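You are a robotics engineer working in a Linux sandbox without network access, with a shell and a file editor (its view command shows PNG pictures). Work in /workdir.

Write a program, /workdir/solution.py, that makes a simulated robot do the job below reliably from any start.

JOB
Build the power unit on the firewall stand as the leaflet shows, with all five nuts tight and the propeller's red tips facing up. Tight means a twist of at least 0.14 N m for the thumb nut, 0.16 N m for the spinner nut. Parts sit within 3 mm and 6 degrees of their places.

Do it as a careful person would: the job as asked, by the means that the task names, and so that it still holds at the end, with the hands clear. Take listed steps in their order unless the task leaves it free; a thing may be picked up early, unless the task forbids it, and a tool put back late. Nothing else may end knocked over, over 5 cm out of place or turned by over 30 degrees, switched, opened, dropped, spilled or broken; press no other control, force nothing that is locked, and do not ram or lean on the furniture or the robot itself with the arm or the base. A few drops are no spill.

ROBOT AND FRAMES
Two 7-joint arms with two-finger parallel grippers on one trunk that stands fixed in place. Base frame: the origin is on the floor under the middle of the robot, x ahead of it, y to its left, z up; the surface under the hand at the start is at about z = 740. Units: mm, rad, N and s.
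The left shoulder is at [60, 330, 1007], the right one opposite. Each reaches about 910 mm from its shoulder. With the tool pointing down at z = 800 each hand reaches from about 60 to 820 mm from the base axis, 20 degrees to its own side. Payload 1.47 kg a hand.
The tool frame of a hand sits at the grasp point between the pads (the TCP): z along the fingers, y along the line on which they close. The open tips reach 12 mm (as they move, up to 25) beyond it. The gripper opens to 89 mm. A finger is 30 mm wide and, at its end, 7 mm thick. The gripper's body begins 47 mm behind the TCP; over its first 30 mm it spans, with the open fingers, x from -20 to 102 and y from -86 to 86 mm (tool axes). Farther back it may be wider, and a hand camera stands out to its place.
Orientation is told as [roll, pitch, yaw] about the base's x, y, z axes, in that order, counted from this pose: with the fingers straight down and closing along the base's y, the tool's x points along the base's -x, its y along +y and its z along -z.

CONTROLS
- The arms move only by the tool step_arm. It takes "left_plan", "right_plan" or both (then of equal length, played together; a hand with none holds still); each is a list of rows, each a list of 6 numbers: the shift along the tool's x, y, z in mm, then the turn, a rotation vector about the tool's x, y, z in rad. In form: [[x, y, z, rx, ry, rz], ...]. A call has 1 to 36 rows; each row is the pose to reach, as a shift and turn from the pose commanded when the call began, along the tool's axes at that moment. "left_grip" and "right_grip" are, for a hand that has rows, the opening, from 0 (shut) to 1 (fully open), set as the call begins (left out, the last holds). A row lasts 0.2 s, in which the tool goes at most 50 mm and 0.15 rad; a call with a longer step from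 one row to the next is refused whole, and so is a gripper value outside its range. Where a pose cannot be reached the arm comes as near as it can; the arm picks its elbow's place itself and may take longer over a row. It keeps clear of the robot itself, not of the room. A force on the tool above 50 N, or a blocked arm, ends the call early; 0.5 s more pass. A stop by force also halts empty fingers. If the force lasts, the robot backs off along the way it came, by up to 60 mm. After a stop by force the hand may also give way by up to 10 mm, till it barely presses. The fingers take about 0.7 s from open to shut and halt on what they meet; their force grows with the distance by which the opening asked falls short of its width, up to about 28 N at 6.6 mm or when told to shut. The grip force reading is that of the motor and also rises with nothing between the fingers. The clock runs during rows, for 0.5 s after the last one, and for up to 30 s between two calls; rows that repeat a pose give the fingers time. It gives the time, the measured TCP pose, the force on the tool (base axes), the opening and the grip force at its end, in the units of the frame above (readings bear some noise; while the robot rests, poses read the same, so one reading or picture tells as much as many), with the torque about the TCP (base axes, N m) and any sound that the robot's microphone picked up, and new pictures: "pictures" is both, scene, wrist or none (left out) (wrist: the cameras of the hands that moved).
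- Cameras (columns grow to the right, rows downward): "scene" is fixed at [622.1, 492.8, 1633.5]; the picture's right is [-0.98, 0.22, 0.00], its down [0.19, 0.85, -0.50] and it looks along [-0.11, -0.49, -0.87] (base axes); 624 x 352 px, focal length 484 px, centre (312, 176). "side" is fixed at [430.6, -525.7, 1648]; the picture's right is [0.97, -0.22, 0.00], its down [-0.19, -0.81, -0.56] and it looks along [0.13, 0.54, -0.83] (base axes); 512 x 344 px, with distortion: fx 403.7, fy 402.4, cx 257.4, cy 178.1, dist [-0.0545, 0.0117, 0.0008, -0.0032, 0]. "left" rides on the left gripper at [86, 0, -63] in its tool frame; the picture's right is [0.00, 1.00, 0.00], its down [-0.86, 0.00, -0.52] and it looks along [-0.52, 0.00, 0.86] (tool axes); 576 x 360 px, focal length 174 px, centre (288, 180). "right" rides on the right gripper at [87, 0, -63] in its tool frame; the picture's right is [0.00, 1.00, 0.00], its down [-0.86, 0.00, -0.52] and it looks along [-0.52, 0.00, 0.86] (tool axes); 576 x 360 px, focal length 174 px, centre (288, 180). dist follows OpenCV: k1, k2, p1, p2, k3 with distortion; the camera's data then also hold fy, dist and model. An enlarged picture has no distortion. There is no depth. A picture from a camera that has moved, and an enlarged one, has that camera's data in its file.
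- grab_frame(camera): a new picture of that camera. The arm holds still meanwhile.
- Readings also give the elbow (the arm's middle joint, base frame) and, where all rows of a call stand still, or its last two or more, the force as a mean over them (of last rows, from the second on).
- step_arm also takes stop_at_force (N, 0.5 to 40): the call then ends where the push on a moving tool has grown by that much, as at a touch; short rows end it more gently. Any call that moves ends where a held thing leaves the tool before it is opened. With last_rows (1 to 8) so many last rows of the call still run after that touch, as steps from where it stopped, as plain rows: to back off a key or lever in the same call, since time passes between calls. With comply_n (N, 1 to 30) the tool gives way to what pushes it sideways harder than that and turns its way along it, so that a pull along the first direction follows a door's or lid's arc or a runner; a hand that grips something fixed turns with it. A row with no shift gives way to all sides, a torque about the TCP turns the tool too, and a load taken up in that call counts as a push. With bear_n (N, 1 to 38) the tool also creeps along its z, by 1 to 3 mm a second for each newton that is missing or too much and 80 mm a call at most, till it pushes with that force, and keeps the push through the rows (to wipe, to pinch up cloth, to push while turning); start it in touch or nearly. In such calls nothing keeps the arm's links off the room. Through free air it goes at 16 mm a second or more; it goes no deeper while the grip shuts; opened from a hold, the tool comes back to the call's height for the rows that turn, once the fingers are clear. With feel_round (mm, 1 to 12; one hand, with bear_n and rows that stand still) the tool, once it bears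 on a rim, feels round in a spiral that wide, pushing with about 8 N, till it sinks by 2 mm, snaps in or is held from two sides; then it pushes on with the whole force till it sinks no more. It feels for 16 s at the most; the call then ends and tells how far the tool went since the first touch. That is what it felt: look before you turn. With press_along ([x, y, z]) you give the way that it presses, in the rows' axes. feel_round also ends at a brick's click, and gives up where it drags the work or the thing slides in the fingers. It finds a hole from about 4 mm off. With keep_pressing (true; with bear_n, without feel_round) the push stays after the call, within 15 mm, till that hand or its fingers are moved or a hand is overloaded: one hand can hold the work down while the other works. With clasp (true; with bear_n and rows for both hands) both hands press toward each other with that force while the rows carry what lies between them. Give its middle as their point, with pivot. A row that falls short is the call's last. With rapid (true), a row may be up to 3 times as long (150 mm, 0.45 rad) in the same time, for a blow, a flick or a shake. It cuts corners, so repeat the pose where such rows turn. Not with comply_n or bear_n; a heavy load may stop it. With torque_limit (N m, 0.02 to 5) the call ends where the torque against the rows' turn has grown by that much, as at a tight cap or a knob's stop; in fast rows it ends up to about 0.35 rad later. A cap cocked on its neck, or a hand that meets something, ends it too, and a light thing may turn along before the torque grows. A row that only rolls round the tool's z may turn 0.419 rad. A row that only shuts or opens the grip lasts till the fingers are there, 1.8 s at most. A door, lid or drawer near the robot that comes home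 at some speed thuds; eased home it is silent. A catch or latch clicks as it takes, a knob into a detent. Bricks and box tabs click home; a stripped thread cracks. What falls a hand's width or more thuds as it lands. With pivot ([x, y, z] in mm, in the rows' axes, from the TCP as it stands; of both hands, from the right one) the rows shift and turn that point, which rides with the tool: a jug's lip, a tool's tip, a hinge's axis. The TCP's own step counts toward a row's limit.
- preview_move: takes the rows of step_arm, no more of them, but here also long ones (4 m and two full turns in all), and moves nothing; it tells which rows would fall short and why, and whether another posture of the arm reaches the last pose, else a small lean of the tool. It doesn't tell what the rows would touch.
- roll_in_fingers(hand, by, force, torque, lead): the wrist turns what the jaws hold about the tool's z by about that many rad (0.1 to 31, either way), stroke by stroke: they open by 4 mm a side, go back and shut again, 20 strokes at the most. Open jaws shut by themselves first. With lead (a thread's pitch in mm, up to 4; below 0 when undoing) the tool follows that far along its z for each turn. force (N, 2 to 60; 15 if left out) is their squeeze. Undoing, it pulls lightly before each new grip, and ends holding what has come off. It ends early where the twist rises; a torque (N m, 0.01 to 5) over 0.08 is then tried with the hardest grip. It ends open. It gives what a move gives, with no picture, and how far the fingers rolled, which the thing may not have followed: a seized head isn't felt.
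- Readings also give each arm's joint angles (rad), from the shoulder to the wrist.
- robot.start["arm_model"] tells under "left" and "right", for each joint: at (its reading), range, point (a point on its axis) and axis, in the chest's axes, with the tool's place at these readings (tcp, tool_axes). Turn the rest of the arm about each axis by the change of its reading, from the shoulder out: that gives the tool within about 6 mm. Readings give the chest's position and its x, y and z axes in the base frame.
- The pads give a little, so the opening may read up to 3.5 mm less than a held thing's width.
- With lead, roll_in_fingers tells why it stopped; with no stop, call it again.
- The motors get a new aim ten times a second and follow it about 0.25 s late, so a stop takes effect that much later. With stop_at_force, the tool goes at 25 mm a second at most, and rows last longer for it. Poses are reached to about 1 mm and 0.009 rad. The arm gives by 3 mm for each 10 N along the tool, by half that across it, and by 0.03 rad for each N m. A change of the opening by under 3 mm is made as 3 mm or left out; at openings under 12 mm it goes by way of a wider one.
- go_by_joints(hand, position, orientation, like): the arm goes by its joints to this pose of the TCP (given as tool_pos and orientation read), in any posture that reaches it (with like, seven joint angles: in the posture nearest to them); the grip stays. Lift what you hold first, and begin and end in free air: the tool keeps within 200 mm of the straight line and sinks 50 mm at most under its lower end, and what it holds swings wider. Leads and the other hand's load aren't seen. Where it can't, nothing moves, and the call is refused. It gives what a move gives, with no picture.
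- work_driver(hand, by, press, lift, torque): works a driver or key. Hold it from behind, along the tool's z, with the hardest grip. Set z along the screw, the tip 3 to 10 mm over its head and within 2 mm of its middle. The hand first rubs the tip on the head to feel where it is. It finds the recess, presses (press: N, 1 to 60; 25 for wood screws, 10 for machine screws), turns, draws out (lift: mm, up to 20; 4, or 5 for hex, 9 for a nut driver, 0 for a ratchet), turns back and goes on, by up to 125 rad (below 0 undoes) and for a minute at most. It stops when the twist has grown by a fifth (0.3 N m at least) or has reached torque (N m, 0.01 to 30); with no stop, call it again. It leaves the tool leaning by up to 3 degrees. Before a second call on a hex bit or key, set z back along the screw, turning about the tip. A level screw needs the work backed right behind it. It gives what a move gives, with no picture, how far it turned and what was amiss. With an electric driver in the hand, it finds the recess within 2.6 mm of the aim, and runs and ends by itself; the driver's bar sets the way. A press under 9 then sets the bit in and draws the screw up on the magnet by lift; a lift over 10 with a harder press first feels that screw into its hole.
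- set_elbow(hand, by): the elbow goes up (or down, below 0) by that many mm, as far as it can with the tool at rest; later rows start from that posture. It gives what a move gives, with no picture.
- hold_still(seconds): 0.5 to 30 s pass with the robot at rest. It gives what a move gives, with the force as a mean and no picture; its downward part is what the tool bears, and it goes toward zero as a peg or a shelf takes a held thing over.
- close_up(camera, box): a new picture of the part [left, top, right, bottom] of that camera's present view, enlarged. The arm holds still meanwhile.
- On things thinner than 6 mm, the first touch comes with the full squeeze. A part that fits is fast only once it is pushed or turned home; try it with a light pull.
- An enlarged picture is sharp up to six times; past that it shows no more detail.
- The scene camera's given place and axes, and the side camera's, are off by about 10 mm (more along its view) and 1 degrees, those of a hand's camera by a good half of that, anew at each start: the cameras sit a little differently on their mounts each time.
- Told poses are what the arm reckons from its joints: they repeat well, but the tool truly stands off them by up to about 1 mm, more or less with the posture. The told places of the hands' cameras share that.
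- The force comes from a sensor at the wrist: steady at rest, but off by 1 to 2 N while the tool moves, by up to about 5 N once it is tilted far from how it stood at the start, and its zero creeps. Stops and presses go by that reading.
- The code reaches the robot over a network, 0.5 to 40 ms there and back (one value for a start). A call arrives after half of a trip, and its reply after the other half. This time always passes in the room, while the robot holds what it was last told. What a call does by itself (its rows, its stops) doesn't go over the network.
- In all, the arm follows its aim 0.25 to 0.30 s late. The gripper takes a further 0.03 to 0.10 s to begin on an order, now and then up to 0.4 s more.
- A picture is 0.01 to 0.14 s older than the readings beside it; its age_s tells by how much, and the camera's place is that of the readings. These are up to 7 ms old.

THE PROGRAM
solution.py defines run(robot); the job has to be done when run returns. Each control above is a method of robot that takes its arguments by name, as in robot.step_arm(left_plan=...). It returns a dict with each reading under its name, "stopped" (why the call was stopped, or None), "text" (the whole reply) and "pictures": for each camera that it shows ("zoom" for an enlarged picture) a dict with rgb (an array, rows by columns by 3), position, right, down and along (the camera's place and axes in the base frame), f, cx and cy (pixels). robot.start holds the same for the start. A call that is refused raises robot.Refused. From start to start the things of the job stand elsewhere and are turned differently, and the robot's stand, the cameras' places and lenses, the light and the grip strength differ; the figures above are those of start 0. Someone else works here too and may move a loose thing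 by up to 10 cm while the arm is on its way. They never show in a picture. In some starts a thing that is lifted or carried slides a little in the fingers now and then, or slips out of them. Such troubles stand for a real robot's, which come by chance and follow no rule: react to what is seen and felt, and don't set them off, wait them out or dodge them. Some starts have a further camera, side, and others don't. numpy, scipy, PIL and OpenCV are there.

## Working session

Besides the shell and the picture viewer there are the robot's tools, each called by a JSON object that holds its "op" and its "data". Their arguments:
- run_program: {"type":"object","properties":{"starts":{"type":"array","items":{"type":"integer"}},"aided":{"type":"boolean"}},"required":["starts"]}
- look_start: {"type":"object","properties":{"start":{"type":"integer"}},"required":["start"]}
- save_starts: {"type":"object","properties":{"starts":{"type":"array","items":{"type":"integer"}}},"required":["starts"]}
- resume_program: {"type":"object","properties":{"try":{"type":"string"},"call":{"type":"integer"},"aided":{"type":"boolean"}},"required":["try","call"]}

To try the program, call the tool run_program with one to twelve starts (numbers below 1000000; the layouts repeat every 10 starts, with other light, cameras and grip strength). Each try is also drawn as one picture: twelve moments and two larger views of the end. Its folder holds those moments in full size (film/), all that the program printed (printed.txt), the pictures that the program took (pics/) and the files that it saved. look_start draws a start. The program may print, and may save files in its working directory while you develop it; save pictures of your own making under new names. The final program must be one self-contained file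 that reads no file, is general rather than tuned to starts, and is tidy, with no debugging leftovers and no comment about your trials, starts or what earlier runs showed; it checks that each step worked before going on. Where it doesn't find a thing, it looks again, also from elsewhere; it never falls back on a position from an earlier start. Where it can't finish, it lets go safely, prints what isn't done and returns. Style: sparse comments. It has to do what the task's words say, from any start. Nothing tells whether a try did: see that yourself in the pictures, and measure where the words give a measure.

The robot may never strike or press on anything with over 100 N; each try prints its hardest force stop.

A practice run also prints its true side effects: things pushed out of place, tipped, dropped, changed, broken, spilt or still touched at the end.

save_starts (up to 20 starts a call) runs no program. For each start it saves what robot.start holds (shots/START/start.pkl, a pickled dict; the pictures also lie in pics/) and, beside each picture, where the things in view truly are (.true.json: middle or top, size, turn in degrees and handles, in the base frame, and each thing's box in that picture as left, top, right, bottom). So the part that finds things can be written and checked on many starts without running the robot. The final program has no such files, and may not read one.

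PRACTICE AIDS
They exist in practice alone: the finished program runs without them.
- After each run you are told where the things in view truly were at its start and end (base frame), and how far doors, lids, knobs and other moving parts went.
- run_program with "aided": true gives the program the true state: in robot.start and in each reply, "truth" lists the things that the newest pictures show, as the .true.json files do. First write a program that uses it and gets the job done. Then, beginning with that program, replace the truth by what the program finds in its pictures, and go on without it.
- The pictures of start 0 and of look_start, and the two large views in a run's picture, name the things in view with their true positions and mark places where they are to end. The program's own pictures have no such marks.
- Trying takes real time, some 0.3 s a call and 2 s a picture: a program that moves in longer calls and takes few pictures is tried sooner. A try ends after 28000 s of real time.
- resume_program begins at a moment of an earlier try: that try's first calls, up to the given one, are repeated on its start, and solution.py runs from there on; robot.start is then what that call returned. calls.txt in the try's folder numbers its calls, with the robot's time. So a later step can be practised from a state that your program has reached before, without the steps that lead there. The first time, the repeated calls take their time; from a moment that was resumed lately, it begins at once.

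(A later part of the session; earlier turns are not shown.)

```bash
cd /workdir/dev; cat p7_grip.py
```

```text
# ---------------------------------------------------------------- grips

LEANS = (0.0, 0.2, 0.35, 0.5, 0.7, 0.9)
ALL_YAWS = np.radians(np.arange(0, 360, 10))
RISES = {"controller": 6.5, "standoff": 10.0, "motor": 26.0, "nut": 2.0, "driver": 2.0, "propeller": 1.0,
         "washer": -2.0, "spinner": 2.5}
OVERLAPS = {"standoff": 5.5, "nut": 4.5, "driver": 4.0, "propeller": 6.0}
CORNER_REACH = {"standoff": 9.0, "spinner": 9.0, "nut": 12.5, "driver": 12.0}
COWL_WIDTH = 86.0
RIGHTING_LEANS = {"nut": (0.0, -0.15), "driver": (0.0, -0.15), "standoff": (-0.2,), "spinner": (-0.45, -0.35)}
RIGHTED_LEAN = 1.1


class Grip:
    """A part between the fingers of a hand at pose: its foot and axes in the tool frame."""

    def __init__(self, hand, part, pose, width):
        self.hand, self.part, self.start, self.width = hand, part, pose, width
        self.firm, self.loose = (FULL_OPEN, width - 22) if part.kind == "cowl" else (0.0, width + 12)
        self.way_in, self.way_out = UP, 0 * UP
        self.record(pose)

    def record(self, pose):
        axes = tool_axes(*pose[3:])
        self.foot, self.axes = axes.T @ (self.part.foot - pose[:3]), axes.T @ self.part.axes

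    def follow(self, pose):
        """Puts the part where it is with the hand at pose."""
        axes = tool_axes(*pose[3:])
        self.part.foot, self.part.axes = pose[:3] + axes @ self.foot, axes @ self.axes

    def holds(self):
        return not self.hand.lost_hold and (self.part.kind == "cowl" or -4.5 < self.hand.opening - self.width < 2.5)

    def foot_height(self):
        return (self.hand.tcp + self.hand.axes @ self.foot)[2]

    def upright_lean(self):
        return np.arctan2(self.axes[0, 2], -self.axes[2, 2])

    def turn(self, lean):
        """The part's yaw less the hand's."""
        return bearing(tool_axes(0, lean) @ self.axes[:, 1]) - np.pi / 2

    def pose(self, foot, yaw, lean):
        return np.r_[foot - tool_axes(yaw, lean) @ self.foot, yaw, lean]

    def resting(self, spot, yaw, lean):
        """The pose at which the part touches the table at spot, or else the fingers nearly do."""
        axes = tool_axes(yaw, lean)
        body = (BODIES[self.part.kind] @ self.axes.T + self.foot) @ axes.T
        fingers = np.vstack([hand_shape(self.width), hand_shape(self.loose)]) @ axes[2]
        lowest = min(body[:, 2].min(), (axes @ self.foot)[2], fingers.min() - 1)
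        return np.r_[at_height(spot - body.mean(axis=0), TABLE - lowest), yaw, lean]

    def load(self):
        """Points on the held part, in the tool frame."""
        self.follow(self.hand.pose)
        points = np.vstack([solid.points() for solid in self.part.solids()])
        return ((self.part.points() if self.part.lying else points) - self.hand.tcp) @ self.hand.axes


def pinch(hand, part, yaw, lean, width, anchor, low, along, shallow=False):
    """The grip whose fingertips pass over anchor, along mm off their middle, and come down to z = low.

    A shallow grip only just overlaps the part, and the fingers open less for it.
    """
    z = low + 15 * abs(np.sin(lean)) + along * np.sin(lean)
    if shallow:
        z = max(z, part.top - OVERLAPS[part.kind])
    tcp = at_height(anchor, z) - tool_axes(yaw, lean) @ [along, 0, tip_depth(width)]
    grip = Grip(hand, part, np.r_[tcp, yaw, lean], width)
    grip.loose -= 4 * shallow
    return [grip] if z < part.top - min(3.4, part.height / 2.1) else []


def carrying_grips(hand, part, lean, cramped=False):
    """The grips with one lean; the cramped ones are many more, and less sure."""
    alongs = (-13, -9, -4, 0, 4, 9, 13) if cramped else [-min(30 * lean, CORNER_REACH.get(part.kind, 0))]
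    if part.kind == "washer" and lean > 0 and not cramped:
        alongs = [-12]
    grips = []
    if part.kind == "cowl":
        for yaw in ALL_YAWS if lean > 0.3 else ():
            tcp = part.foot + 87 * UP - tool_axes(yaw, lean)[:, 2] * (tip_depth(COWL_WIDTH) - 12 - 20 * lean)
            grips.append(Grip(hand, part, np.r_[tcp, yaw, lean], COWL_WIDTH))
    elif part.lying:
        bottom, anchor = part.points()[:, 2].min(), part.foot + min(part.height / 2, 12) * part.axes[:, 2]
        for yaw, along in itertools.product(part.yaw + np.array([0, np.pi]), alongs):
            grips += pinch(hand, part, yaw, lean, 2 * part.radius, anchor, bottom + 1.5, along)
            if part.height < 2 * part.radius:
                grips += pinch(hand, part, yaw + np.pi / 2, lean, part.height, anchor, bottom + 10, along)
    else:
        yaws = np.r_[ALL_YAWS, ALL_YAWS + 0.087] if cramped else ALL_YAWS
        yaws = part.yaw + np.array([0, np.pi]) if part.kind in ("controller", "propeller") else yaws
        width = 54.0 if part.kind == "controller" else 2 * part.radius
        low = max(part.foot[2] + RISES[part.kind], TABLE + 1)
        for yaw, along in itertools.product(yaws, alongs):
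            grips += pinch(hand, part, yaw, lean, width, part.foot, low, along, cramped and part.kind in OVERLAPS)
    return grips


def righting_grips(hand, part):
    """Grips on a lying part from which raising the camera's side stands it up."""
    ends = [(part.foot, part.axes[:, 2])]
    if part.kind != "spinner":
        ends.append((part.foot + part.height * part.axes[:, 2], -part.axes[:, 2]))
    low = part.points()[:, 2].min() + 1.5
    return [grip for (end, way), lean in itertools.product(ends, RIGHTING_LEANS[part.kind])
            for grip in pinch(hand, part, bearing(way) + np.pi, lean, 2 * part.radius, end + 13 * way, low, 0.0)]


# ---------------------------------------------------------------- taking and setting down

class Handler(Looker):
    def __init__(self, robot):
        super().__init__(robot)
        self.held, self.tried = None, {hand: np.zeros((0, 5)) for hand in self.hands}

    def remember(self, hand, pose):
        self.tried[hand] = np.vstack([self.tried[hand], pose])

    def repeats(self, hand, pose):
        """How often the hand has gripped in much the same way at the same place."""
        change = self.tried[hand] - pose
        change[:, 3] = wrap(change[:, 3])
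        return np.all(np.abs(change) < [12, 12, 12, 0.5, 0.12], axis=1).sum()

    def ease(self, hand, pose, back, opening, solids):
        """How comfortably the hand gets from back mm away to a pose; None if it does not."""
        shape = hand_shape(opening)
        if clearance(shape @ tool_axes(*pose[3:]).T + pose[:3], solids, self.stand) < 0.5:
            return None
        count = int(np.linalg.norm(back) / 30) + 2
        slack, clear = self.margin(hand, [lifted(pose, t * back + 4 * UP) for t in np.linspace(1, 0, count)],
                                   shape, solids)
        if slack < 4 or clear < 1.5:
            return None
        return min(slack, 30) / 6 + min(clear, 9) - 1.5 * abs(wrap(pose[3] - hand.outward(pose[:3]))) - 3 * abs(pose[4])

    def way_out(self, part):
        """The shortest level shift after which nothing hangs over the part."""
        overhead = [solid for solid in self.solids(part) if solid.low > part.top - 2]
        column = np.vstack([part.points()[::3] + z * UP for z in range(0, 70, 10)])
        shifts = sorted(level_grid(20, 4), key=np.linalg.norm)
        return next((s for s in shifts if clearance(column + s, overhead, self.stand) > 2), shifts[0])

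    def ease_of_taking(self, grip, solids, way_out):
        """Also settles from where the hand comes: from above or, failing that, along its fingers."""
        hand, axes = grip.hand, tool_axes(*grip.start[3:])
        rise = grip.part.top + 20 - (hand_shape(grip.loose) @ axes[2]).min() - grip.start[2]
        for cost, way in enumerate((UP, -axes[:, 2])):
            grip.way_in, grip.way_out = way * rise / way[2], way_out
            score = self.ease(hand, grip.start, grip.way_in, grip.loose, solids)
            if score is not None and (not way_out.any() or self.ease(
                    hand, lifted(grip.start, way_out), grip.way_in, grip.width, solids) is not None):
                return score - cost - 4 * self.repeats(hand, grip.start)
        return None

    def feasible(self, part, grips):
        """Those of the grips that the hands can get to, the easiest first."""
        solids, way_out = self.solids(part), self.way_out(part)
        rated = [(self.ease_of_taking(grip, solids, way_out), grip) for grip in grips]
        return [grip for _, grip in sorted((r for r in rated if r[0] is not None), key=lambda r: -r[0])]

    def ways_down(self, grip, lean):
        """Poses that set the gripped part on a free spot of the table, the easiest first."""
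        hand, solids = grip.hand, self.solids(grip.part)
        span = grip.foot + np.outer(np.linspace(-140, 140, 29), grip.axes[:, 0]) * (grip.part.kind == "propeller")
        spots = level_grid(260, 15) + self.on_stand(-260, 0, TABLE + 3)
        spots = spots[(self.from_stand(spots)[:, 0] > -400) & (spots[:, 0] > 340)]
        space = np.min([solid.distance(spots) for solid in solids[1:]], axis=0) - grip.part.radius
        merit = np.minimum(space, 75) - 0.1 * np.linalg.norm(spots[:, :2] - [440, 40 * hand.side], axis=1)
        for _ in range(4):
            spot = spots[np.argmax(merit - 1000 * (space < 25))]
            merit[np.linalg.norm(spots - spot, axis=1) < 80] -= 500
            poses = [grip.resting(spot, yaw, lean) for yaw in ALL_YAWS[::2]]
            rated = [(self.ease(hand, pose, 40 * UP, grip.loose, solids), pose) for pose in poses
                     if clearance(span @ tool_axes(*pose[3:]).T + pose[:3], solids[1:], self.stand) > 15]
            yield from (pose for _, pose in sorted((r for r in rated if r[0] is not None), key=lambda r: -r[0]))

    def plan_righting(self, part):
        for grip in self.feasible(part, [grip for hand in self.hands for grip in righting_grips(hand, part)]):
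            for pose in self.ways_down(grip, RIGHTED_LEAN):
                return grip, pose
        return None

    def plan_relay(self, part, helps=lambda part: True):
        """A grip and a pose that put the part on a free spot, such that it helps."""
        for cramped, leans in ((False, LEANS), (True, np.arange(-0.55, 1.2, 0.1))):
            grips = [grip for hand, lean in itertools.product(self.hands, leans)
                     for grip in carrying_grips(hand, part, lean, cramped)]
            for grip in self.feasible(part, grips)[:6]:
                for pose in itertools.islice(self.ways_down(grip, grip.start[4]), 24):
                    grip.follow(pose)
                    helped = helps(part)
                    grip.follow(grip.start)
                    if helped:
                        return grip, pose
        return None

    def lookout(self, grip, pose):
        """The lowest pose over the one given from which the camera has a clear view of the part."""
        hand, solids = grip.hand, self.solids(grip.part)[1:]
        for higher in (lifted(pose, rise * UP) for rise in range(0, 150, 20)):
            eye = higher[:3] + tool_axes(*pose[3:]) @ hand.lens_place
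            if (clearance(np.linspace(grip.part.middle, eye, 40)[8:], solids, self.stand) > 4
                    and hand.solve(higher) is not None):
                return higher
        return pose

    def sight(self, hand, part, within):
        """Measures a part anew from where the hand is; gives its likeness."""
        score = part.locate(hand.look(part.middle, part.frame + within), within, steps=8)
        if part.kind == "propeller":
            part.follow_blades(hand.look())
        return score

    def take(self, grip):
        hand, part, (yaw, lean) = grip.hand, grip.part, grip.start[3:]
        self.use(hand)
        self.remember(hand, grip.start)
        expected, expected_axes, expected_yaw = part.foot, part.axes, part.yaw
        for rise in (0, 50):
            over = lifted(grip.pose(expected, yaw, lean), grip.way_in + rise * UP)
            self.travel(hand, self.lookout(grip, over), grip.loose)
            score = self.sight(hand, part, 10)
            say("seen", part.kind, hand.name, grip.start, part.foot - expected, score, true_error(part))  #DBG
            if score > 0.4:
                break
            part.foot, part.axes = expected, expected_axes
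        else:
            raise Failed("it is no longer where it was seen")
        grip.start = grip.pose(part.foot, yaw + wrap(part.yaw - expected_yaw), lean)
        if apart(part.foot, expected) > 3.5 and self.ease(hand, grip.start, grip.way_in, grip.loose,
                                                          self.solids(part)) is None:
            raise Failed("it has been moved")
        hand.move(lifted(grip.start, grip.way_in), pace=10, stop_at_force=10)
        if not hand.stopped:
            hand.move(grip.start, pace=4, stop_at_force=6)
        if hand.tcp[2] > grip.start[2] + 2:
            say("down", hand.tcp - grip.start[:3], hand.stopped, hand.force)  #DBG
            raise Failed("the fingers met something")
        hand.grip(grip.firm)
        say("shut", hand.opening, hand.reading("grip_force"), hand.force)  #DBG
        if not grip.holds():
            raise Failed("the fingers missed it")
        grip.record(hand.pose)
        grip.foot[1] -= (grip.foot + grip.axes[:, 2] * part.height / 2)[1]
        self.parts.remove(part)
        self.held = grip
        if grip.way_out.any():
            hand.shift(grip.way_out + 3 * UP, pace=5)
        pegs = [solid.high - part.foot[2] for solid in self.solids() if solid.distance(part.middle[None])[0] < 0]
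        hand.shift(grip.way_in + 2 * UP if grip.way_in[:2].any() and not pegs else (max(pegs + [16]) + 6) * UP, pace=11)
        self.check(grip)

    def check(self, grip):
        if not grip.holds():
            say("slip", grip.part.kind, grip.hand.pose, grip.hand.opening, grip.hand.stopped)  #DBG
            self.held = None
            raise Failed("it slipped out of the fingers")

    def release(self, grip):
        """Opens the fingers and lifts them just clear of the part."""
        hand = grip.hand
        grip.follow(hand.pose)
        hand.grip(grip.loose)
        self.held = None
        tips = (hand_shape(grip.loose) @ hand.axes[2]).min() + hand.tcp[2]
        hand.shift((min(grip.part.top - tips, 35) + 6) * UP, pace=15)

    def set_down(self, grip, pose):
        hand, part = grip.hand, grip.part
        self.travel(hand, lifted(pose, 25 * UP), load=grip.load())
        self.check(grip)
        hand.move(lifted(pose, 6 * UP))
        hand.move(pose, pace=1, stop_at_force=3)
        self.release(grip)
        if abs(part.axes[2, 2]) > 0.7:
            lower_end = part.foot + part.height * part.axes[:, 2] * (part.axes[2, 2] < 0)
            part = Part(part.kind, at_height(lower_end, TABLE), part.yaw)
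        say("set down", part.kind, pose, hand.stopped)  #DBG
        self.parts.append(part)

    def carry(self, grip, pose):
        self.take(grip)
        self.set_down(grip, pose)

    def let_go(self):
        """Ends whatever was going on: sets a held part down, and opens the fingers."""
        grip = self.held
        if grip is not None and grip.holds():
            for pose in itertools.islice(self.ways_down(grip, grip.start[4]), 3):
                with contextlib.suppress(Failed, self.robot.Refused):
                    self.set_down(grip, pose)
                if self.held is None or not grip.holds():
                    break
        if self.held is not None:
            if grip.holds():
                grip.hand.shift((TABLE - grip.foot_height()) * UP, pace=4, stop_at_force=4)
            self.release(grip)
```

```bash
cd /workdir/dev; cat p2_hand.py p4_world.py p6_cell.py
```

```text
# ---------------------------------------------------------------- the hands

FULL_OPEN = 89.0


def tip_depth(opening):
    """How far the fingertips stand out beyond the TCP."""
    return np.sqrt(55.0 ** 2 - (opening / 2 - 9.0) ** 2) - 30.0


class Arm:
    """The kinematics of one arm."""

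    def __init__(self, start, name):
        model, chest = start["arm_model"][name], np.array(start["chest position"])
        self.side = 1 if name == "left" else -1
        self.home, self.limits = np.array(model["at"]), np.array(model["range"]).T
        self.pivots, self.ways = np.array(model["point"]) + chest, unit(np.array(model["axis"]))
        self.tool = np.array(model["tcp"]) + chest, np.array(model["tool_axes"]).T
        self.shoulder = self.pivots[0]
        self.parking = self.shoulder + [330, 60 * self.side, 20]

    def frames(self, joints):
        """The TCP, the tool's axes, and a point on each joint's axis with its direction."""
        axes, origin, pivots, ways = np.eye(3), np.zeros(3), [], []
        for pivot, way, turn in zip(self.pivots, self.ways, rot(self.ways * (joints - self.home)[:, None])):
            pivots.append(axes @ pivot + origin)
            ways.append(axes @ way)
            axes = axes @ turn
            origin = pivots[-1] - axes @ pivot
        return axes @ self.tool[0] + origin, axes @ self.tool[1], np.array(pivots), np.array(ways)

    def outward(self, point):
        """The yaw at which the camera is on the far side of point and the wrist's roll is centred."""
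        return bearing(point - self.shoulder) + self.side * np.pi

    def solve(self, pose, joints=None):
        """The joints for a pose, nearest to those given or else with the elbow up; None if out of reach."""
        goal, free = tool_axes(*pose[3:]), np.ones(7)
        if np.linalg.norm(pose[:3] - 246.7 * goal[:, 2] - self.shoulder) > 722:
            return None
        if joints is None:
            free[2] = 0.0
            turn = wrap(pose[3] - self.outward(pose[:3]))
            joints = np.array([-self.side * bearing(pose[:3] - self.shoulder), 0.1, 0, 1.7, 0, 1.2, self.side * turn])
        for _ in range(20):
            tcp, axes, pivots, ways = self.frames(joints)
            error = np.r_[(pose[:3] - tcp) / 300, rotvec(goal @ axes.T)]
            if np.abs(error).max() < 1e-3:
                return joints
            slopes = np.vstack([np.cross(ways, tcp - pivots).T / 300, ways.T]) * free
            step = slopes.T @ np.linalg.solve(slopes @ slopes.T + 1e-4 * np.eye(6), error)
            joints = np.clip(joints + step * min(1.0, 0.35 / np.abs(step).max()), *self.limits)
        return None

    def slack(self, joints, wrist):
        """How far the arm is from being stretched, straight at the wrist or at a joint's end, roughly in mm."""
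        ends = min((joints - self.limits[0]).min(), (self.limits[1] - joints).min(), joints[5] - 0.08)
        return min(646.0 - np.linalg.norm(wrist - self.shoulder), 150 * (ends - 0.05))


class Hand(Arm):
    """An arm with its gripper and camera. A pose is x, y, z, yaw and lean."""

    def __init__(self, robot, name):
        super().__init__(robot.start, name)
        self.robot, self.name = robot, name
        self.mount, self.stand = np.zeros(6), None
        self.read(robot.start)
        self.lens = View(robot.start["pictures"][name], self.mount)
        self.lens_place = self.axes.T @ (self.lens.told_eye - self.tcp)
        self.lens_axes = self.axes.T @ self.lens.told_axes

    def read(self, reply):
        self.reply, self.stopped = reply, reply["stopped"]
        self.tcp = np.array(self.reading("tool_pos"), float)
        self.axes = Rotation.from_euler("xyz", self.reading("orientation")).as_matrix() @ STRAIGHT_DOWN
        lean = np.arctan2(self.axes[2, 0], -self.axes[2, 2])
        self.pose = np.r_[self.tcp, bearing(self.axes[:, 1]) - np.pi / 2, lean]
        self.aim = self.tcp, self.axes
        self.joints = np.array(self.reading("joint angles"))
        self.opening = self.reading("opening")
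        self.force = np.array(self.reading("force"), float)

    @property
    def lost_hold(self):
        return "left the tool" in (self.stopped or "")

    def reading(self, what):
        return self.reply[f"{self.name}_{what}"]

    def play(self, poses, opening=None, loaded=False, **options):
        """Rows count from the measured pose, which evens out the arm's errors, but under load from its last aim."""
        tcp, axes = self.aim if loaded else (self.tcp, self.axes)
        options[self.name + "_plan"] = [
            np.r_[axes.T @ (pose[:3] - tcp), rotvec(axes.T @ tool_axes(*pose[3:]))].tolist() for pose in poses]
        if opening is not None:
            options[self.name + "_grip"] = float(np.clip(opening / FULL_OPEN, 0, 1))
        self.read(self.robot.step_arm(**options))
        if not self.stopped:
            self.aim = poses[-1][:3], tool_axes(*poses[-1][3:])

    def move(self, goal, opening=None, pace=42.0, **options):
        """Goes along a straight line, pace mm a row, with yaw and lean changing evenly."""
        way = goal - self.pose
        way[3] = wrap(way[3])
        count = int(np.ceil(max(np.linalg.norm(way[:3]) / pace, np.linalg.norm(way[3:]) / 0.135, 1)))
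        poses = [self.pose + way * (i + 1) / count for i in range(count)]
        for first in range(0, count, 35):
            rows = poses[first:first + 35]
            self.play(rows + rows[-1:], opening, **options)
            if self.stopped:
                break

    def shift(self, by, opening=None, **options):
        self.move(self.pose + np.r_[by, 0, 0], opening, **options)

    def grip(self, opening):
        aim = self.aim
        self.play([self.pose], opening)
        self.aim = aim

    def swing(self, joints, splits=2):
        """Goes by the joints; in halves where the whole way is refused."""
        tcp, axes, _, _ = self.frames(joints)
        angles = Rotation.from_matrix(axes @ STRAIGHT_DOWN).as_euler("xyz")
        try:
            self.read(self.robot.go_by_joints(hand=self.name, position=tcp.tolist(), orientation=angles.tolist(),
                                              like=joints.tolist()))
        except self.robot.Refused:
            say("refused", self.joints, joints)  #DBG
            if not splits:
                raise
            self.swing((self.joints + joints) / 2, splits - 1)
            if not self.stopped:
                self.swing(joints, splits - 1)

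    def look(self, point=None, width=None):
        """A picture from the hand's camera, enlarged so that its height spans width around point."""
        if point is None:
            return View(self.robot.grab_frame(camera=self.name)["pictures"][self.name], self.mount, self.lens.gains)
        lens = self.lens
        lens.told_eye = self.tcp + self.axes @ self.lens_place
        lens.told_axes = self.axes @ self.lens_axes
        lens.remount(self.mount)
        half = lens.size / 2 / np.clip(lens.size[1] / (width * lens.scale(point)), 1.02, 6.0)
        middle = np.clip(lens.project(point), half, lens.size - half)
        box = [float(x) for x in np.r_[middle - half, middle + half]]
        return View(self.robot.close_up(camera=self.name, box=box)["pictures"]["zoom"], self.mount, self.lens.gains)

    def panorama(self):
        """The view ahead of the fingers, put together from four enlarged pictures."""
        width, height = self.lens.size / 3
        tiles = [[self.robot.close_up(camera=self.name, box=[x * width, y * height, (x + 1) * width, (y + 1) * height])
                  ["pictures"]["zoom"] for x in (0.5, 1.5)] for y in (0, 1)]
        rgb = np.vstack([np.hstack([tile["rgb"] for tile in row]) for row in tiles])
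        return View(dict(tiles[0][0], rgb=rgb), self.mount, self.lens.gains)


# ---------------------------------------------------------------- keeping clear

class Solid:
    """An upright cylinder or tube (one size) or box (two half sizes) from z = low to high."""

    def __init__(self, centre, size, low, high, yaw=0.0, bore=-np.inf):
        self.centre, self.size, self.yaw = np.array(centre[:2], float), np.atleast_1d(size), yaw
        self.low, self.high, self.bore = low, high, bore
        self.radius = np.linalg.norm(self.size)

    def distance(self, points):
        flat = points[:, :2] - self.centre
        if len(self.size) == 1:
            out = np.hypot(flat[:, 0], flat[:, 1])
            side = np.maximum(out - self.radius, self.bore - out)
        else:
            over = np.abs(flat @ rot_z(self.yaw)[:2, :2]) - self.size
            side = np.hypot(*np.maximum(over, 0).T) + np.minimum(over.max(axis=1), 0)
        level = np.maximum(self.low - points[:, 2], points[:, 2] - self.high)
        return np.hypot(np.maximum(side, 0), np.maximum(level, 0)) + np.minimum(np.maximum(side, level), 0)

    def points(self):
        if len(self.size) == 1:
            flat = arc(np.zeros(3), self.radius, int(self.radius / 2) + 6)[:, :3]
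        else:
            flat = shell([0, 0, 0], [0, 0, 0.1], self.size, self.size, 12) @ rot_z(self.yaw).T
        return np.vstack([flat + [*self.centre, z] for z in (self.low, (self.low + self.high) / 2, self.high)])


def shell(start, end, near, far, step):
    """Points on a tapering bar from start to end; near and far are its half sizes at the two ends."""
    start, end = np.array(start, float), np.array(end, float)
    way = unit(end - start)
    first = unit(np.cross([0, 1, 0], way)) if abs(way[0]) > 0.1 else np.array([1.0, 0, 0])
    second = np.cross(way, first)
    count = int(np.linalg.norm(end - start) / step) + 2
    points = []
    for i, t in enumerate(np.linspace(0, 1, count)):
        a, b = (1 - t) * np.array(near) + t * np.array(far)
        u, v = np.meshgrid(np.linspace(-a, a, int(2 * a / step) + 2), np.linspace(-b, b, int(2 * b / step) + 2))
        keep = (np.abs(u) == a) | (np.abs(v) == b) | (i in (0, count - 1))
        points.append(start + t * (end - start) + u[keep, None] * first + v[keep, None] * second)
    return np.vstack(points)


HAND_BODY = np.vstack([
    shell([0, 0, -47], [0, 0, -85], (21, 50), (27, 50), 7),
    shell([0, 0, -85], [0, 0, -115], (27, 50), (30, 48), 8),
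    shell([0, 0, -115], [0, 0, -185], (30, 48), (37, 42), 16),
    shell([0, 0, -185], [0, 0, -290], (42, 42), (48, 48), 24),
    shell([-44, 0, -78], [-44, 0, -120], (12, 17), (12, 17), 8),
    shell([86, 0, -63], [99, 0, -86], (18, 20), (20, 20), 8),
    shell([86, 0, -84], [37, 0, -125], (7, 7), (7, 7), 14)])
FINGER_SHAPES = {}


def hand_shape(opening):
    """Points on the hand in its tool frame."""
    opening = 2 * int(round(opening / 2))
    if opening not in FINGER_SHAPES:
        y, tip = opening / 2, tip_depth(opening)
        elbow = [0, 44 + 0.38 * opening, -40 - 0.0033 * opening ** 2]
        finger = np.vstack([
            shell([0, y + 3.7, tip], [0, y + 3.7, tip - 40], (15.3, 3.7), (15.3, 3.7), 4),
            shell([0, y + 10.5, tip - 7], [0, y + 10.5, tip - 48], (12, 3.5), (14, 3.5), 5),
            shell([0, y + 7, tip - 48], [0, 20, -50], (14, 7), (14, 7), 7),
            shell([0, y + 9, tip - 46], elbow, (7, 7), (7, 8), 5),
            shell(elbow, [0, 40, -85], (7, 8), (7, 8), 6)])
        FINGER_SHAPES[opening] = np.vstack([finger, finger * [1, -1, 1], HAND_BODY])
    return FINGER_SHAPES[opening]


def clearance(points, solids, easel):
    """The least distance of points from the solids and the easel, up to 30 mm."""
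    local = (points - easel[:3]) @ rot_z(easel[3])
    ahead = 135 - local[:, 0] + np.maximum(local[:, 2] - 812, 0) * 0.6
    board = np.max([0.86 * ahead, np.abs(local[:, 1]) - 222, 798 - local[:, 2]], axis=0)
    least = min(30.0, board.min())
    low, high = points.min(axis=0), points.max(axis=0)
    for solid in solids:
        beside = np.maximum(low[:2] - solid.centre, solid.centre - high[:2]).max()
        if solid.high + least > low[2] and beside < solid.radius + least:
            least = min(least, solid.distance(points[points[:, 2] < solid.high + least]).min())
    return least


# ---------------------------------------------------------------- the work place

DOME = np.array([np.cos(e) * heading(a) - np.sin(e) * UP for e in (0, 0.6, 1.2) for a in np.arange(10) * 0.628])
FITTINGS = [  # boxes in the stand's frame: x, y, half sizes and top
    (0, 0, 85, 85, PLATE_Z), (0, 21.75, 17.5, 9.75, WALL_Z + 5), (0, -21.75, 17.5, 9.75, WALL_Z + 5),
    (-175, -410, 18, 77, 802), (-80, -410, 22, 48, 788), (-180, -540, 60, 65, 790), (40, -413, 47, 23, 748),
    (40, -420, 6, 52, 770), (40, -427, 6, 45, 800), (40, -434, 6, 38, 852),
    (165, 205, 15, 8, 800), (165, -205, 15, 8, 800)]


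class Cell:
    """The hands, what stands around them and the ways between it."""

    def __init__(self, robot):
        self.robot = robot
        self.hands = [Hand(robot, "right"), Hand(robot, "left")]
        self.stand = None
        self.parts, self.holders, self.built = [], [], []

    def other(self, hand):
        return self.hands[hand is self.hands[0]]

    def on_stand(self, x, y, z):
        return at_height(self.stand[:3] + rot_z(self.stand[3]) @ [x, y, 0], z)

    def from_stand(self, points):
        return (points - self.stand[:3]) @ rot_z(self.stand[3])

    def stud(self, index, z):
        return self.on_stand(*STUD_CIRCLE * heading(np.pi / 4 + index * np.pi / 2)[:2], z)

    def solids(self, but=None):
        fixed = [Solid(self.stand, (3000, 3000), 0, TABLE), Solid(self.stand, 72, 0, WALL_Z),
                 Solid(self.stand, 81, LIP_Z - 6, LIP_Z)]
        fixed += [Solid(self.stud(i, 0), 4.5, 0, STUD_Z) for i in range(4)]
        fixed += [Solid(self.on_stand(x, y, 0), half, 0, top, self.stand[3]) for x, y, *half, top in FITTINGS]
        things = self.parts + self.holders + self.built
        return fixed + [solid for thing in things if thing is not but for solid in thing.solids()]

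    def room(self, hand, joints, shape, solids):
        """Slack and clearance of a posture; shape: points of the hand and its load in the tool frame."""
        tcp, axes, pivots, _ = hand.frames(joints)
        arm = np.vstack([pivots[4] + t * (pivots[3] - pivots[4]) + 65 * DOME for t in (0, 0.2, 0.4, 0.6)])
        solids = solids + [Solid(self.other(hand).parking, 110, 1000, 1400)]
        return hand.slack(joints, pivots[4]), min(
            clearance(shape @ axes.T + tcp, solids, self.stand), clearance(arm, solids, self.stand))

    def margin(self, hand, poses, shape, solids):
        """The least slack and clearance along poses."""
        least, joints = np.array([99.0, 99.0]), None
        for pose in poses:
            before, joints = joints, hand.solve(pose, joints)
            if joints is None or (before is not None and np.abs(joints - before).max() > 0.7):
                return -np.ones(2)
            least = np.minimum(least, self.room(hand, joints, shape, solids))
            if least.min() < 0:
                break
        return least

    def exits(self, hand, pose, joints, shape, solids, gap):
        """Poses in free air that lie in a clear straight line from pose, each with its joints."""
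        if joints is None:
            return []
        inward = heading(bearing(hand.shoulder - pose[:3]))
        least = min(self.room(hand, joints, shape, solids)[1], 0.6 * gap) - 2
        found = [(pose, joints)]
        for way in (UP, UP + 0.4 * inward, UP + 1.2 * inward, -tool_axes(*pose[3:])[:, 2]):
            last = joints
            for length in range(15, 250, 15):
                out = lifted(pose, length * way)
                last = hand.solve(out, last)
                if last is None or out[2] > 1080 or self.room(hand, last, shape, solids)[1] < least:
                    break
                if length % 45 == 0 or length == 15:
                    found.append((out, last))
        return [(out, last) for out, last in found if self.room(hand, last, shape, solids)[1] > gap]

    def route(self, hand, goal, shape):
        """The pose from which the arm can go by its joints to a place over goal, and the joints there."""
        solids = self.solids()

        def detour(pair):
            (first, _), (last, _) = pair
            return first[2] + last[2] + apart(first, hand.pose) + apart(last, goal)

        for gap in (20, 9):
            pairs = itertools.product(self.exits(hand, hand.pose, hand.joints, shape, solids, gap),
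                                      self.exits(hand, goal, hand.solve(goal), shape, solids, gap))
            for (first, begin), (_, end) in sorted(pairs, key=detour):
                count = int(np.abs(end - begin).max() * 400 / gap) + 2
                order = np.linspace(0, 1, count)[np.argsort(np.arange(count) % 5)]
                if all(self.room(hand, begin + t * (end - begin), shape, solids)[1] > gap for t in order):
                    return first, end
            say("travel: none", gap, hand.pose, goal)  #DBG
        raise Failed("there is no clear way for the arm")

    def travel(self, hand, goal, opening=None, load=None):
        """Takes the hand to a pose: straight up, over by its joints and straight down, as low as is clear."""
        shape = hand_shape(hand.opening if opening is None else max(opening, hand.opening))
        first, joints = self.route(hand, goal, shape if load is None else np.vstack([shape, load]))
        hand.stopped = None
        if first is not hand.pose:
            hand.move(first)
        if not hand.stopped:
            hand.swing(joints)
        if not hand.stopped:
            hand.move(goal, opening)
        if hand.stopped or np.linalg.norm(hand.tcp - goal[:3]) > 5:
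            say("travel: short", hand.stopped, hand.pose, goal)  #DBG
            raise Failed("it slipped out of the fingers" if hand.lost_hold else "the arm was held up")

    def park(self, hand):
        if np.linalg.norm(hand.tcp - hand.parking) > 10:
            self.travel(hand, np.r_[hand.parking, hand.outward(hand.parking), 0])

    def use(self, hand):
        """Clears the other hand away, and shifts all places to where this one reckons the stand to be."""
        self.park(self.other(hand))
        if hand.stand is not None:
            for thing in self.parts + self.holders + self.built:
                thing.foot = thing.foot + hand.stand[:3] - self.stand[:3]
            self.stand = hand.stand

    def vantage(self, hand, point, height, turn=0.0, lean=0.3):
        """A pose whose camera looks down on point, or comes as near to that as the arm can."""
        solids = self.solids()
        inward = heading(bearing(hand.shoulder - point))
        for back in range(0, 320, 15):
            eye = point + height * UP + back * inward
            yaw = hand.outward(eye) + turn
            for tilt in (lean, lean / 2, 0):
                pose = np.r_[eye - tool_axes(yaw, tilt) @ hand.lens_place, yaw, tilt]
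                slack, clear = self.margin(hand, [pose], hand_shape(FULL_OPEN), solids)
                if slack > 10 and clear > 22:
                    return pose
        raise Failed("there is no place to look from")


# ---------------------------------------------------------------- looking round

BLOBS = {  # the radius of the blob that a part's first paint makes, and how far off its centre may be
    "board": (45, 80), "rest": (25, 24), "cowl": (70, 30), "motor": (28, 20), "propeller": (8, 4),
    "controller": (14, 20), "nut": (10, 5), "driver": (14, 7), "washer": (13, 5), "spinner": (10, 9),
    "standoff": (7, 4)}
LOOKOUTS = [[(20, 170), (-120, 275), (-250, 120)], [(50, 50), (-10, 290), (-140, 60), (-280, 250)]]


class Looker(Cell):
    def find_stand(self):
        for _ in range(3):
            for camera in ("right", "left", "scene"):
                view = View(self.robot.grab_frame(camera=camera)["pictures"][camera], np.zeros(6))
                pose = spot_stand(view, [680, 0], 280)
                if pose is not None:
                    self.stand = pose * [1, 1, 0, 1]
                    return
            for hand in self.hands:
                hand.shift([30, 40 * hand.side, 0])
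        raise Failed("the stand was not found")

    def learn_camera(self, hand):
        """Looks at the stand from several sides, to find both its place and how the camera sits."""
        self.use(hand)
        views, poses, centre = [], [], self.on_stand(0, 0, WALL_Z)
        for extra in (0, 30):
            for turn, lean, height in ((2.1, 0.0, 220), (1.1, 0.1, 200), (0.0, 0.1, 290), (0.0, 0.6, 190),
                                       (-1.1, 0.1, 200), (-2.1, 0.0, 220)):
                self.travel(hand, self.vantage(hand, centre, height + extra, -turn * hand.side, lean), FULL_OPEN)
                view = hand.look(centre, 200)
                pose = spot_stand(view, centre, 40)
                if pose is not None:
                    views.append(view)
                    poses.append(pose)
            if len(views) >= 5:
                hand.mount, hand.stand, share = calibrate(views, poses)
                say("calib", hand.name, len(views), hand.stand, share)  #DBG
                if share > 0.6:
                    self.stand = hand.stand
                    return
        raise Failed("the stand could not be measured")

    def bears(self, kind, point, level):
        """Whether a part at point can rest at that level."""
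        x, y, _ = self.from_stand(point)
        if x < -465 or not -358 < y < 318:
            return False
        if level == COWL_TOP_Z:
            return np.hypot(x, y) < 200 and any(part.kind == "cowl" for part in self.built)
        if kind == "propeller":
            return True
        if max(abs(x), abs(y)) < 85:
            return level == (WALL_Z if np.hypot(x, y) < 72 else PLATE_Z)
        boards = [holder.solids() for holder in self.holders if holder.kind == "board"]
        under = [solid for solids in boards for solid in solids[:2 if kind == "washer" else 1]]
        floor = max([TABLE] + [s.high for s in under if s.distance(at_height(point, TABLE + 4)[None])[0] < 0])
        return abs(floor - level) < 1

    def guesses(self, kind, view, blob, solids):
        """The ways in which a part may rest so that it shows at blob, each with its likeness."""
        levels = (WALL_Z, TABLE + 16, PLATE_Z, TABLE + 8, TABLE)
        for tilt in sorted({0.0, LYING_TILT.get(kind, 0.0)}):
            model = Part(kind, np.zeros(3), 0.0, tilt)
            mark = model.middle if tilt else MARKS[kind][0][1][:, 2].mean() * UP + [128 * (kind == "propeller"), 0, 0]
            height = mark[2] - model.points()[:, 2].min() if tilt else mark[2]
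            for level in (COWL_TOP_Z, ON_REST, TABLE) if kind == "propeller" else levels:
                pivot = view.on_level(view.project(blob), level + height)
                sight_line = pivot + np.outer(np.arange(3, 200, 3), unit(view.eye - pivot))
                if not self.bears(kind, pivot, level) or clearance(sight_line, solids, self.stand) < 0:
                    continue
                if kind in ("board", "rest"):
                    turns = self.stand[3] + np.linspace(-0.3, 0.3, 7)
                elif tilt:
                    turns = np.arange(0, 2 * np.pi if kind == "spinner" else np.pi, 0.26)
                else:
                    turns = np.arange(0, *{"propeller": (2 * np.pi, 0.06), "controller": (2 * np.pi, 0.17),
                                           "motor": (np.pi / 2, 0.13)}.get(kind, (1, 1)))
                part = Part(kind, pivot - mark, 0.0, tilt)
                if part.seek(view, BLOBS[kind][1], turns, pivot) > 0.25:
                    yield part.locate(view, max(BLOBS[kind][1] / 3, 2)) - 0.1 * part.unusual, part

    def candidates(self, kind, views):
        (paint, marks), solids = MARKS[kind][0], self.solids()
        for view, level in itertools.product(views, (TABLE, COWL_TOP_Z) if kind == "propeller" else (TABLE,)):
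            centre = self.on_stand(-150, 0, level + marks[:, 2].mean())
            for blob in view.blobs(paint, BLOBS[kind][0], centre, 400)[:40]:
                yield from self.guesses(kind, view, blob, solids)

    def interpret(self, views, wanted):
        """Finds the wanted parts in the views: the large ones first, as they hide and mimic the small ones."""
        self.parts, self.holders = [], []
        for kinds in (("board", "rest"), ("cowl", "motor", "propeller", "controller"),
                      ("nut", "driver", "washer", "spinner", "standoff")):
            known = self.holders if "board" in kinds else self.parts
            found = [guess for kind in kinds if kind in wanted or known is self.holders
                     for guess in self.candidates(kind, views)]
            for score, part in sorted(found, key=lambda guess: -guess[0]):
                plain = part.kind in ("nut", "washer") or part.kind == "standoff" and not part.lying
                taken = [solid for thing in self.parts + self.built for solid in thing.solids()]
                core = part.foot + np.outer(np.linspace(0.4, 1, 5), part.height * part.axes[:, 2])
                if (score > (0.66 if plain else 0.48) and clearance(core, taken, self.stand) > 3
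                        and sum(thing.kind == part.kind for thing in known) < max(wanted.count(part.kind), 1)):
                    known.append(part)
                    part.score = score  #DBG

    def survey(self, wanted, thorough=False):
        """Finds the loose parts; looks from further places if any is missing."""
        seen = []
        for lookouts in LOOKOUTS:
            for hand in sorted(self.hands, key=lambda h: np.linalg.norm(h.tcp - h.parking) < 10):
                self.use(hand)
                for x, y in lookouts:
                    point = self.on_stand(x, y * hand.side, TABLE)
                    turn = wrap(self.stand[3] + np.pi - hand.outward(point))
                    self.travel(hand, self.vantage(hand, point, 300, turn), FULL_OPEN)
                    view = hand.panorama()
                    seen.append((view, view.eye - hand.stand[:3]))
                    note("pano", view, stand=hand.stand, hand=hand.name, wanted=wanted, built=[(p.kind, p.foot, p.yaw) for p in self.built])  #DBG
            for view, offset in seen:
                view.eye = self.stand[:3] + offset
            self.interpret([view for view, _ in seen], wanted)
            report_survey(self, wanted)  #DBG
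            if len(self.parts) == len(wanted) and not thorough:
                return
```

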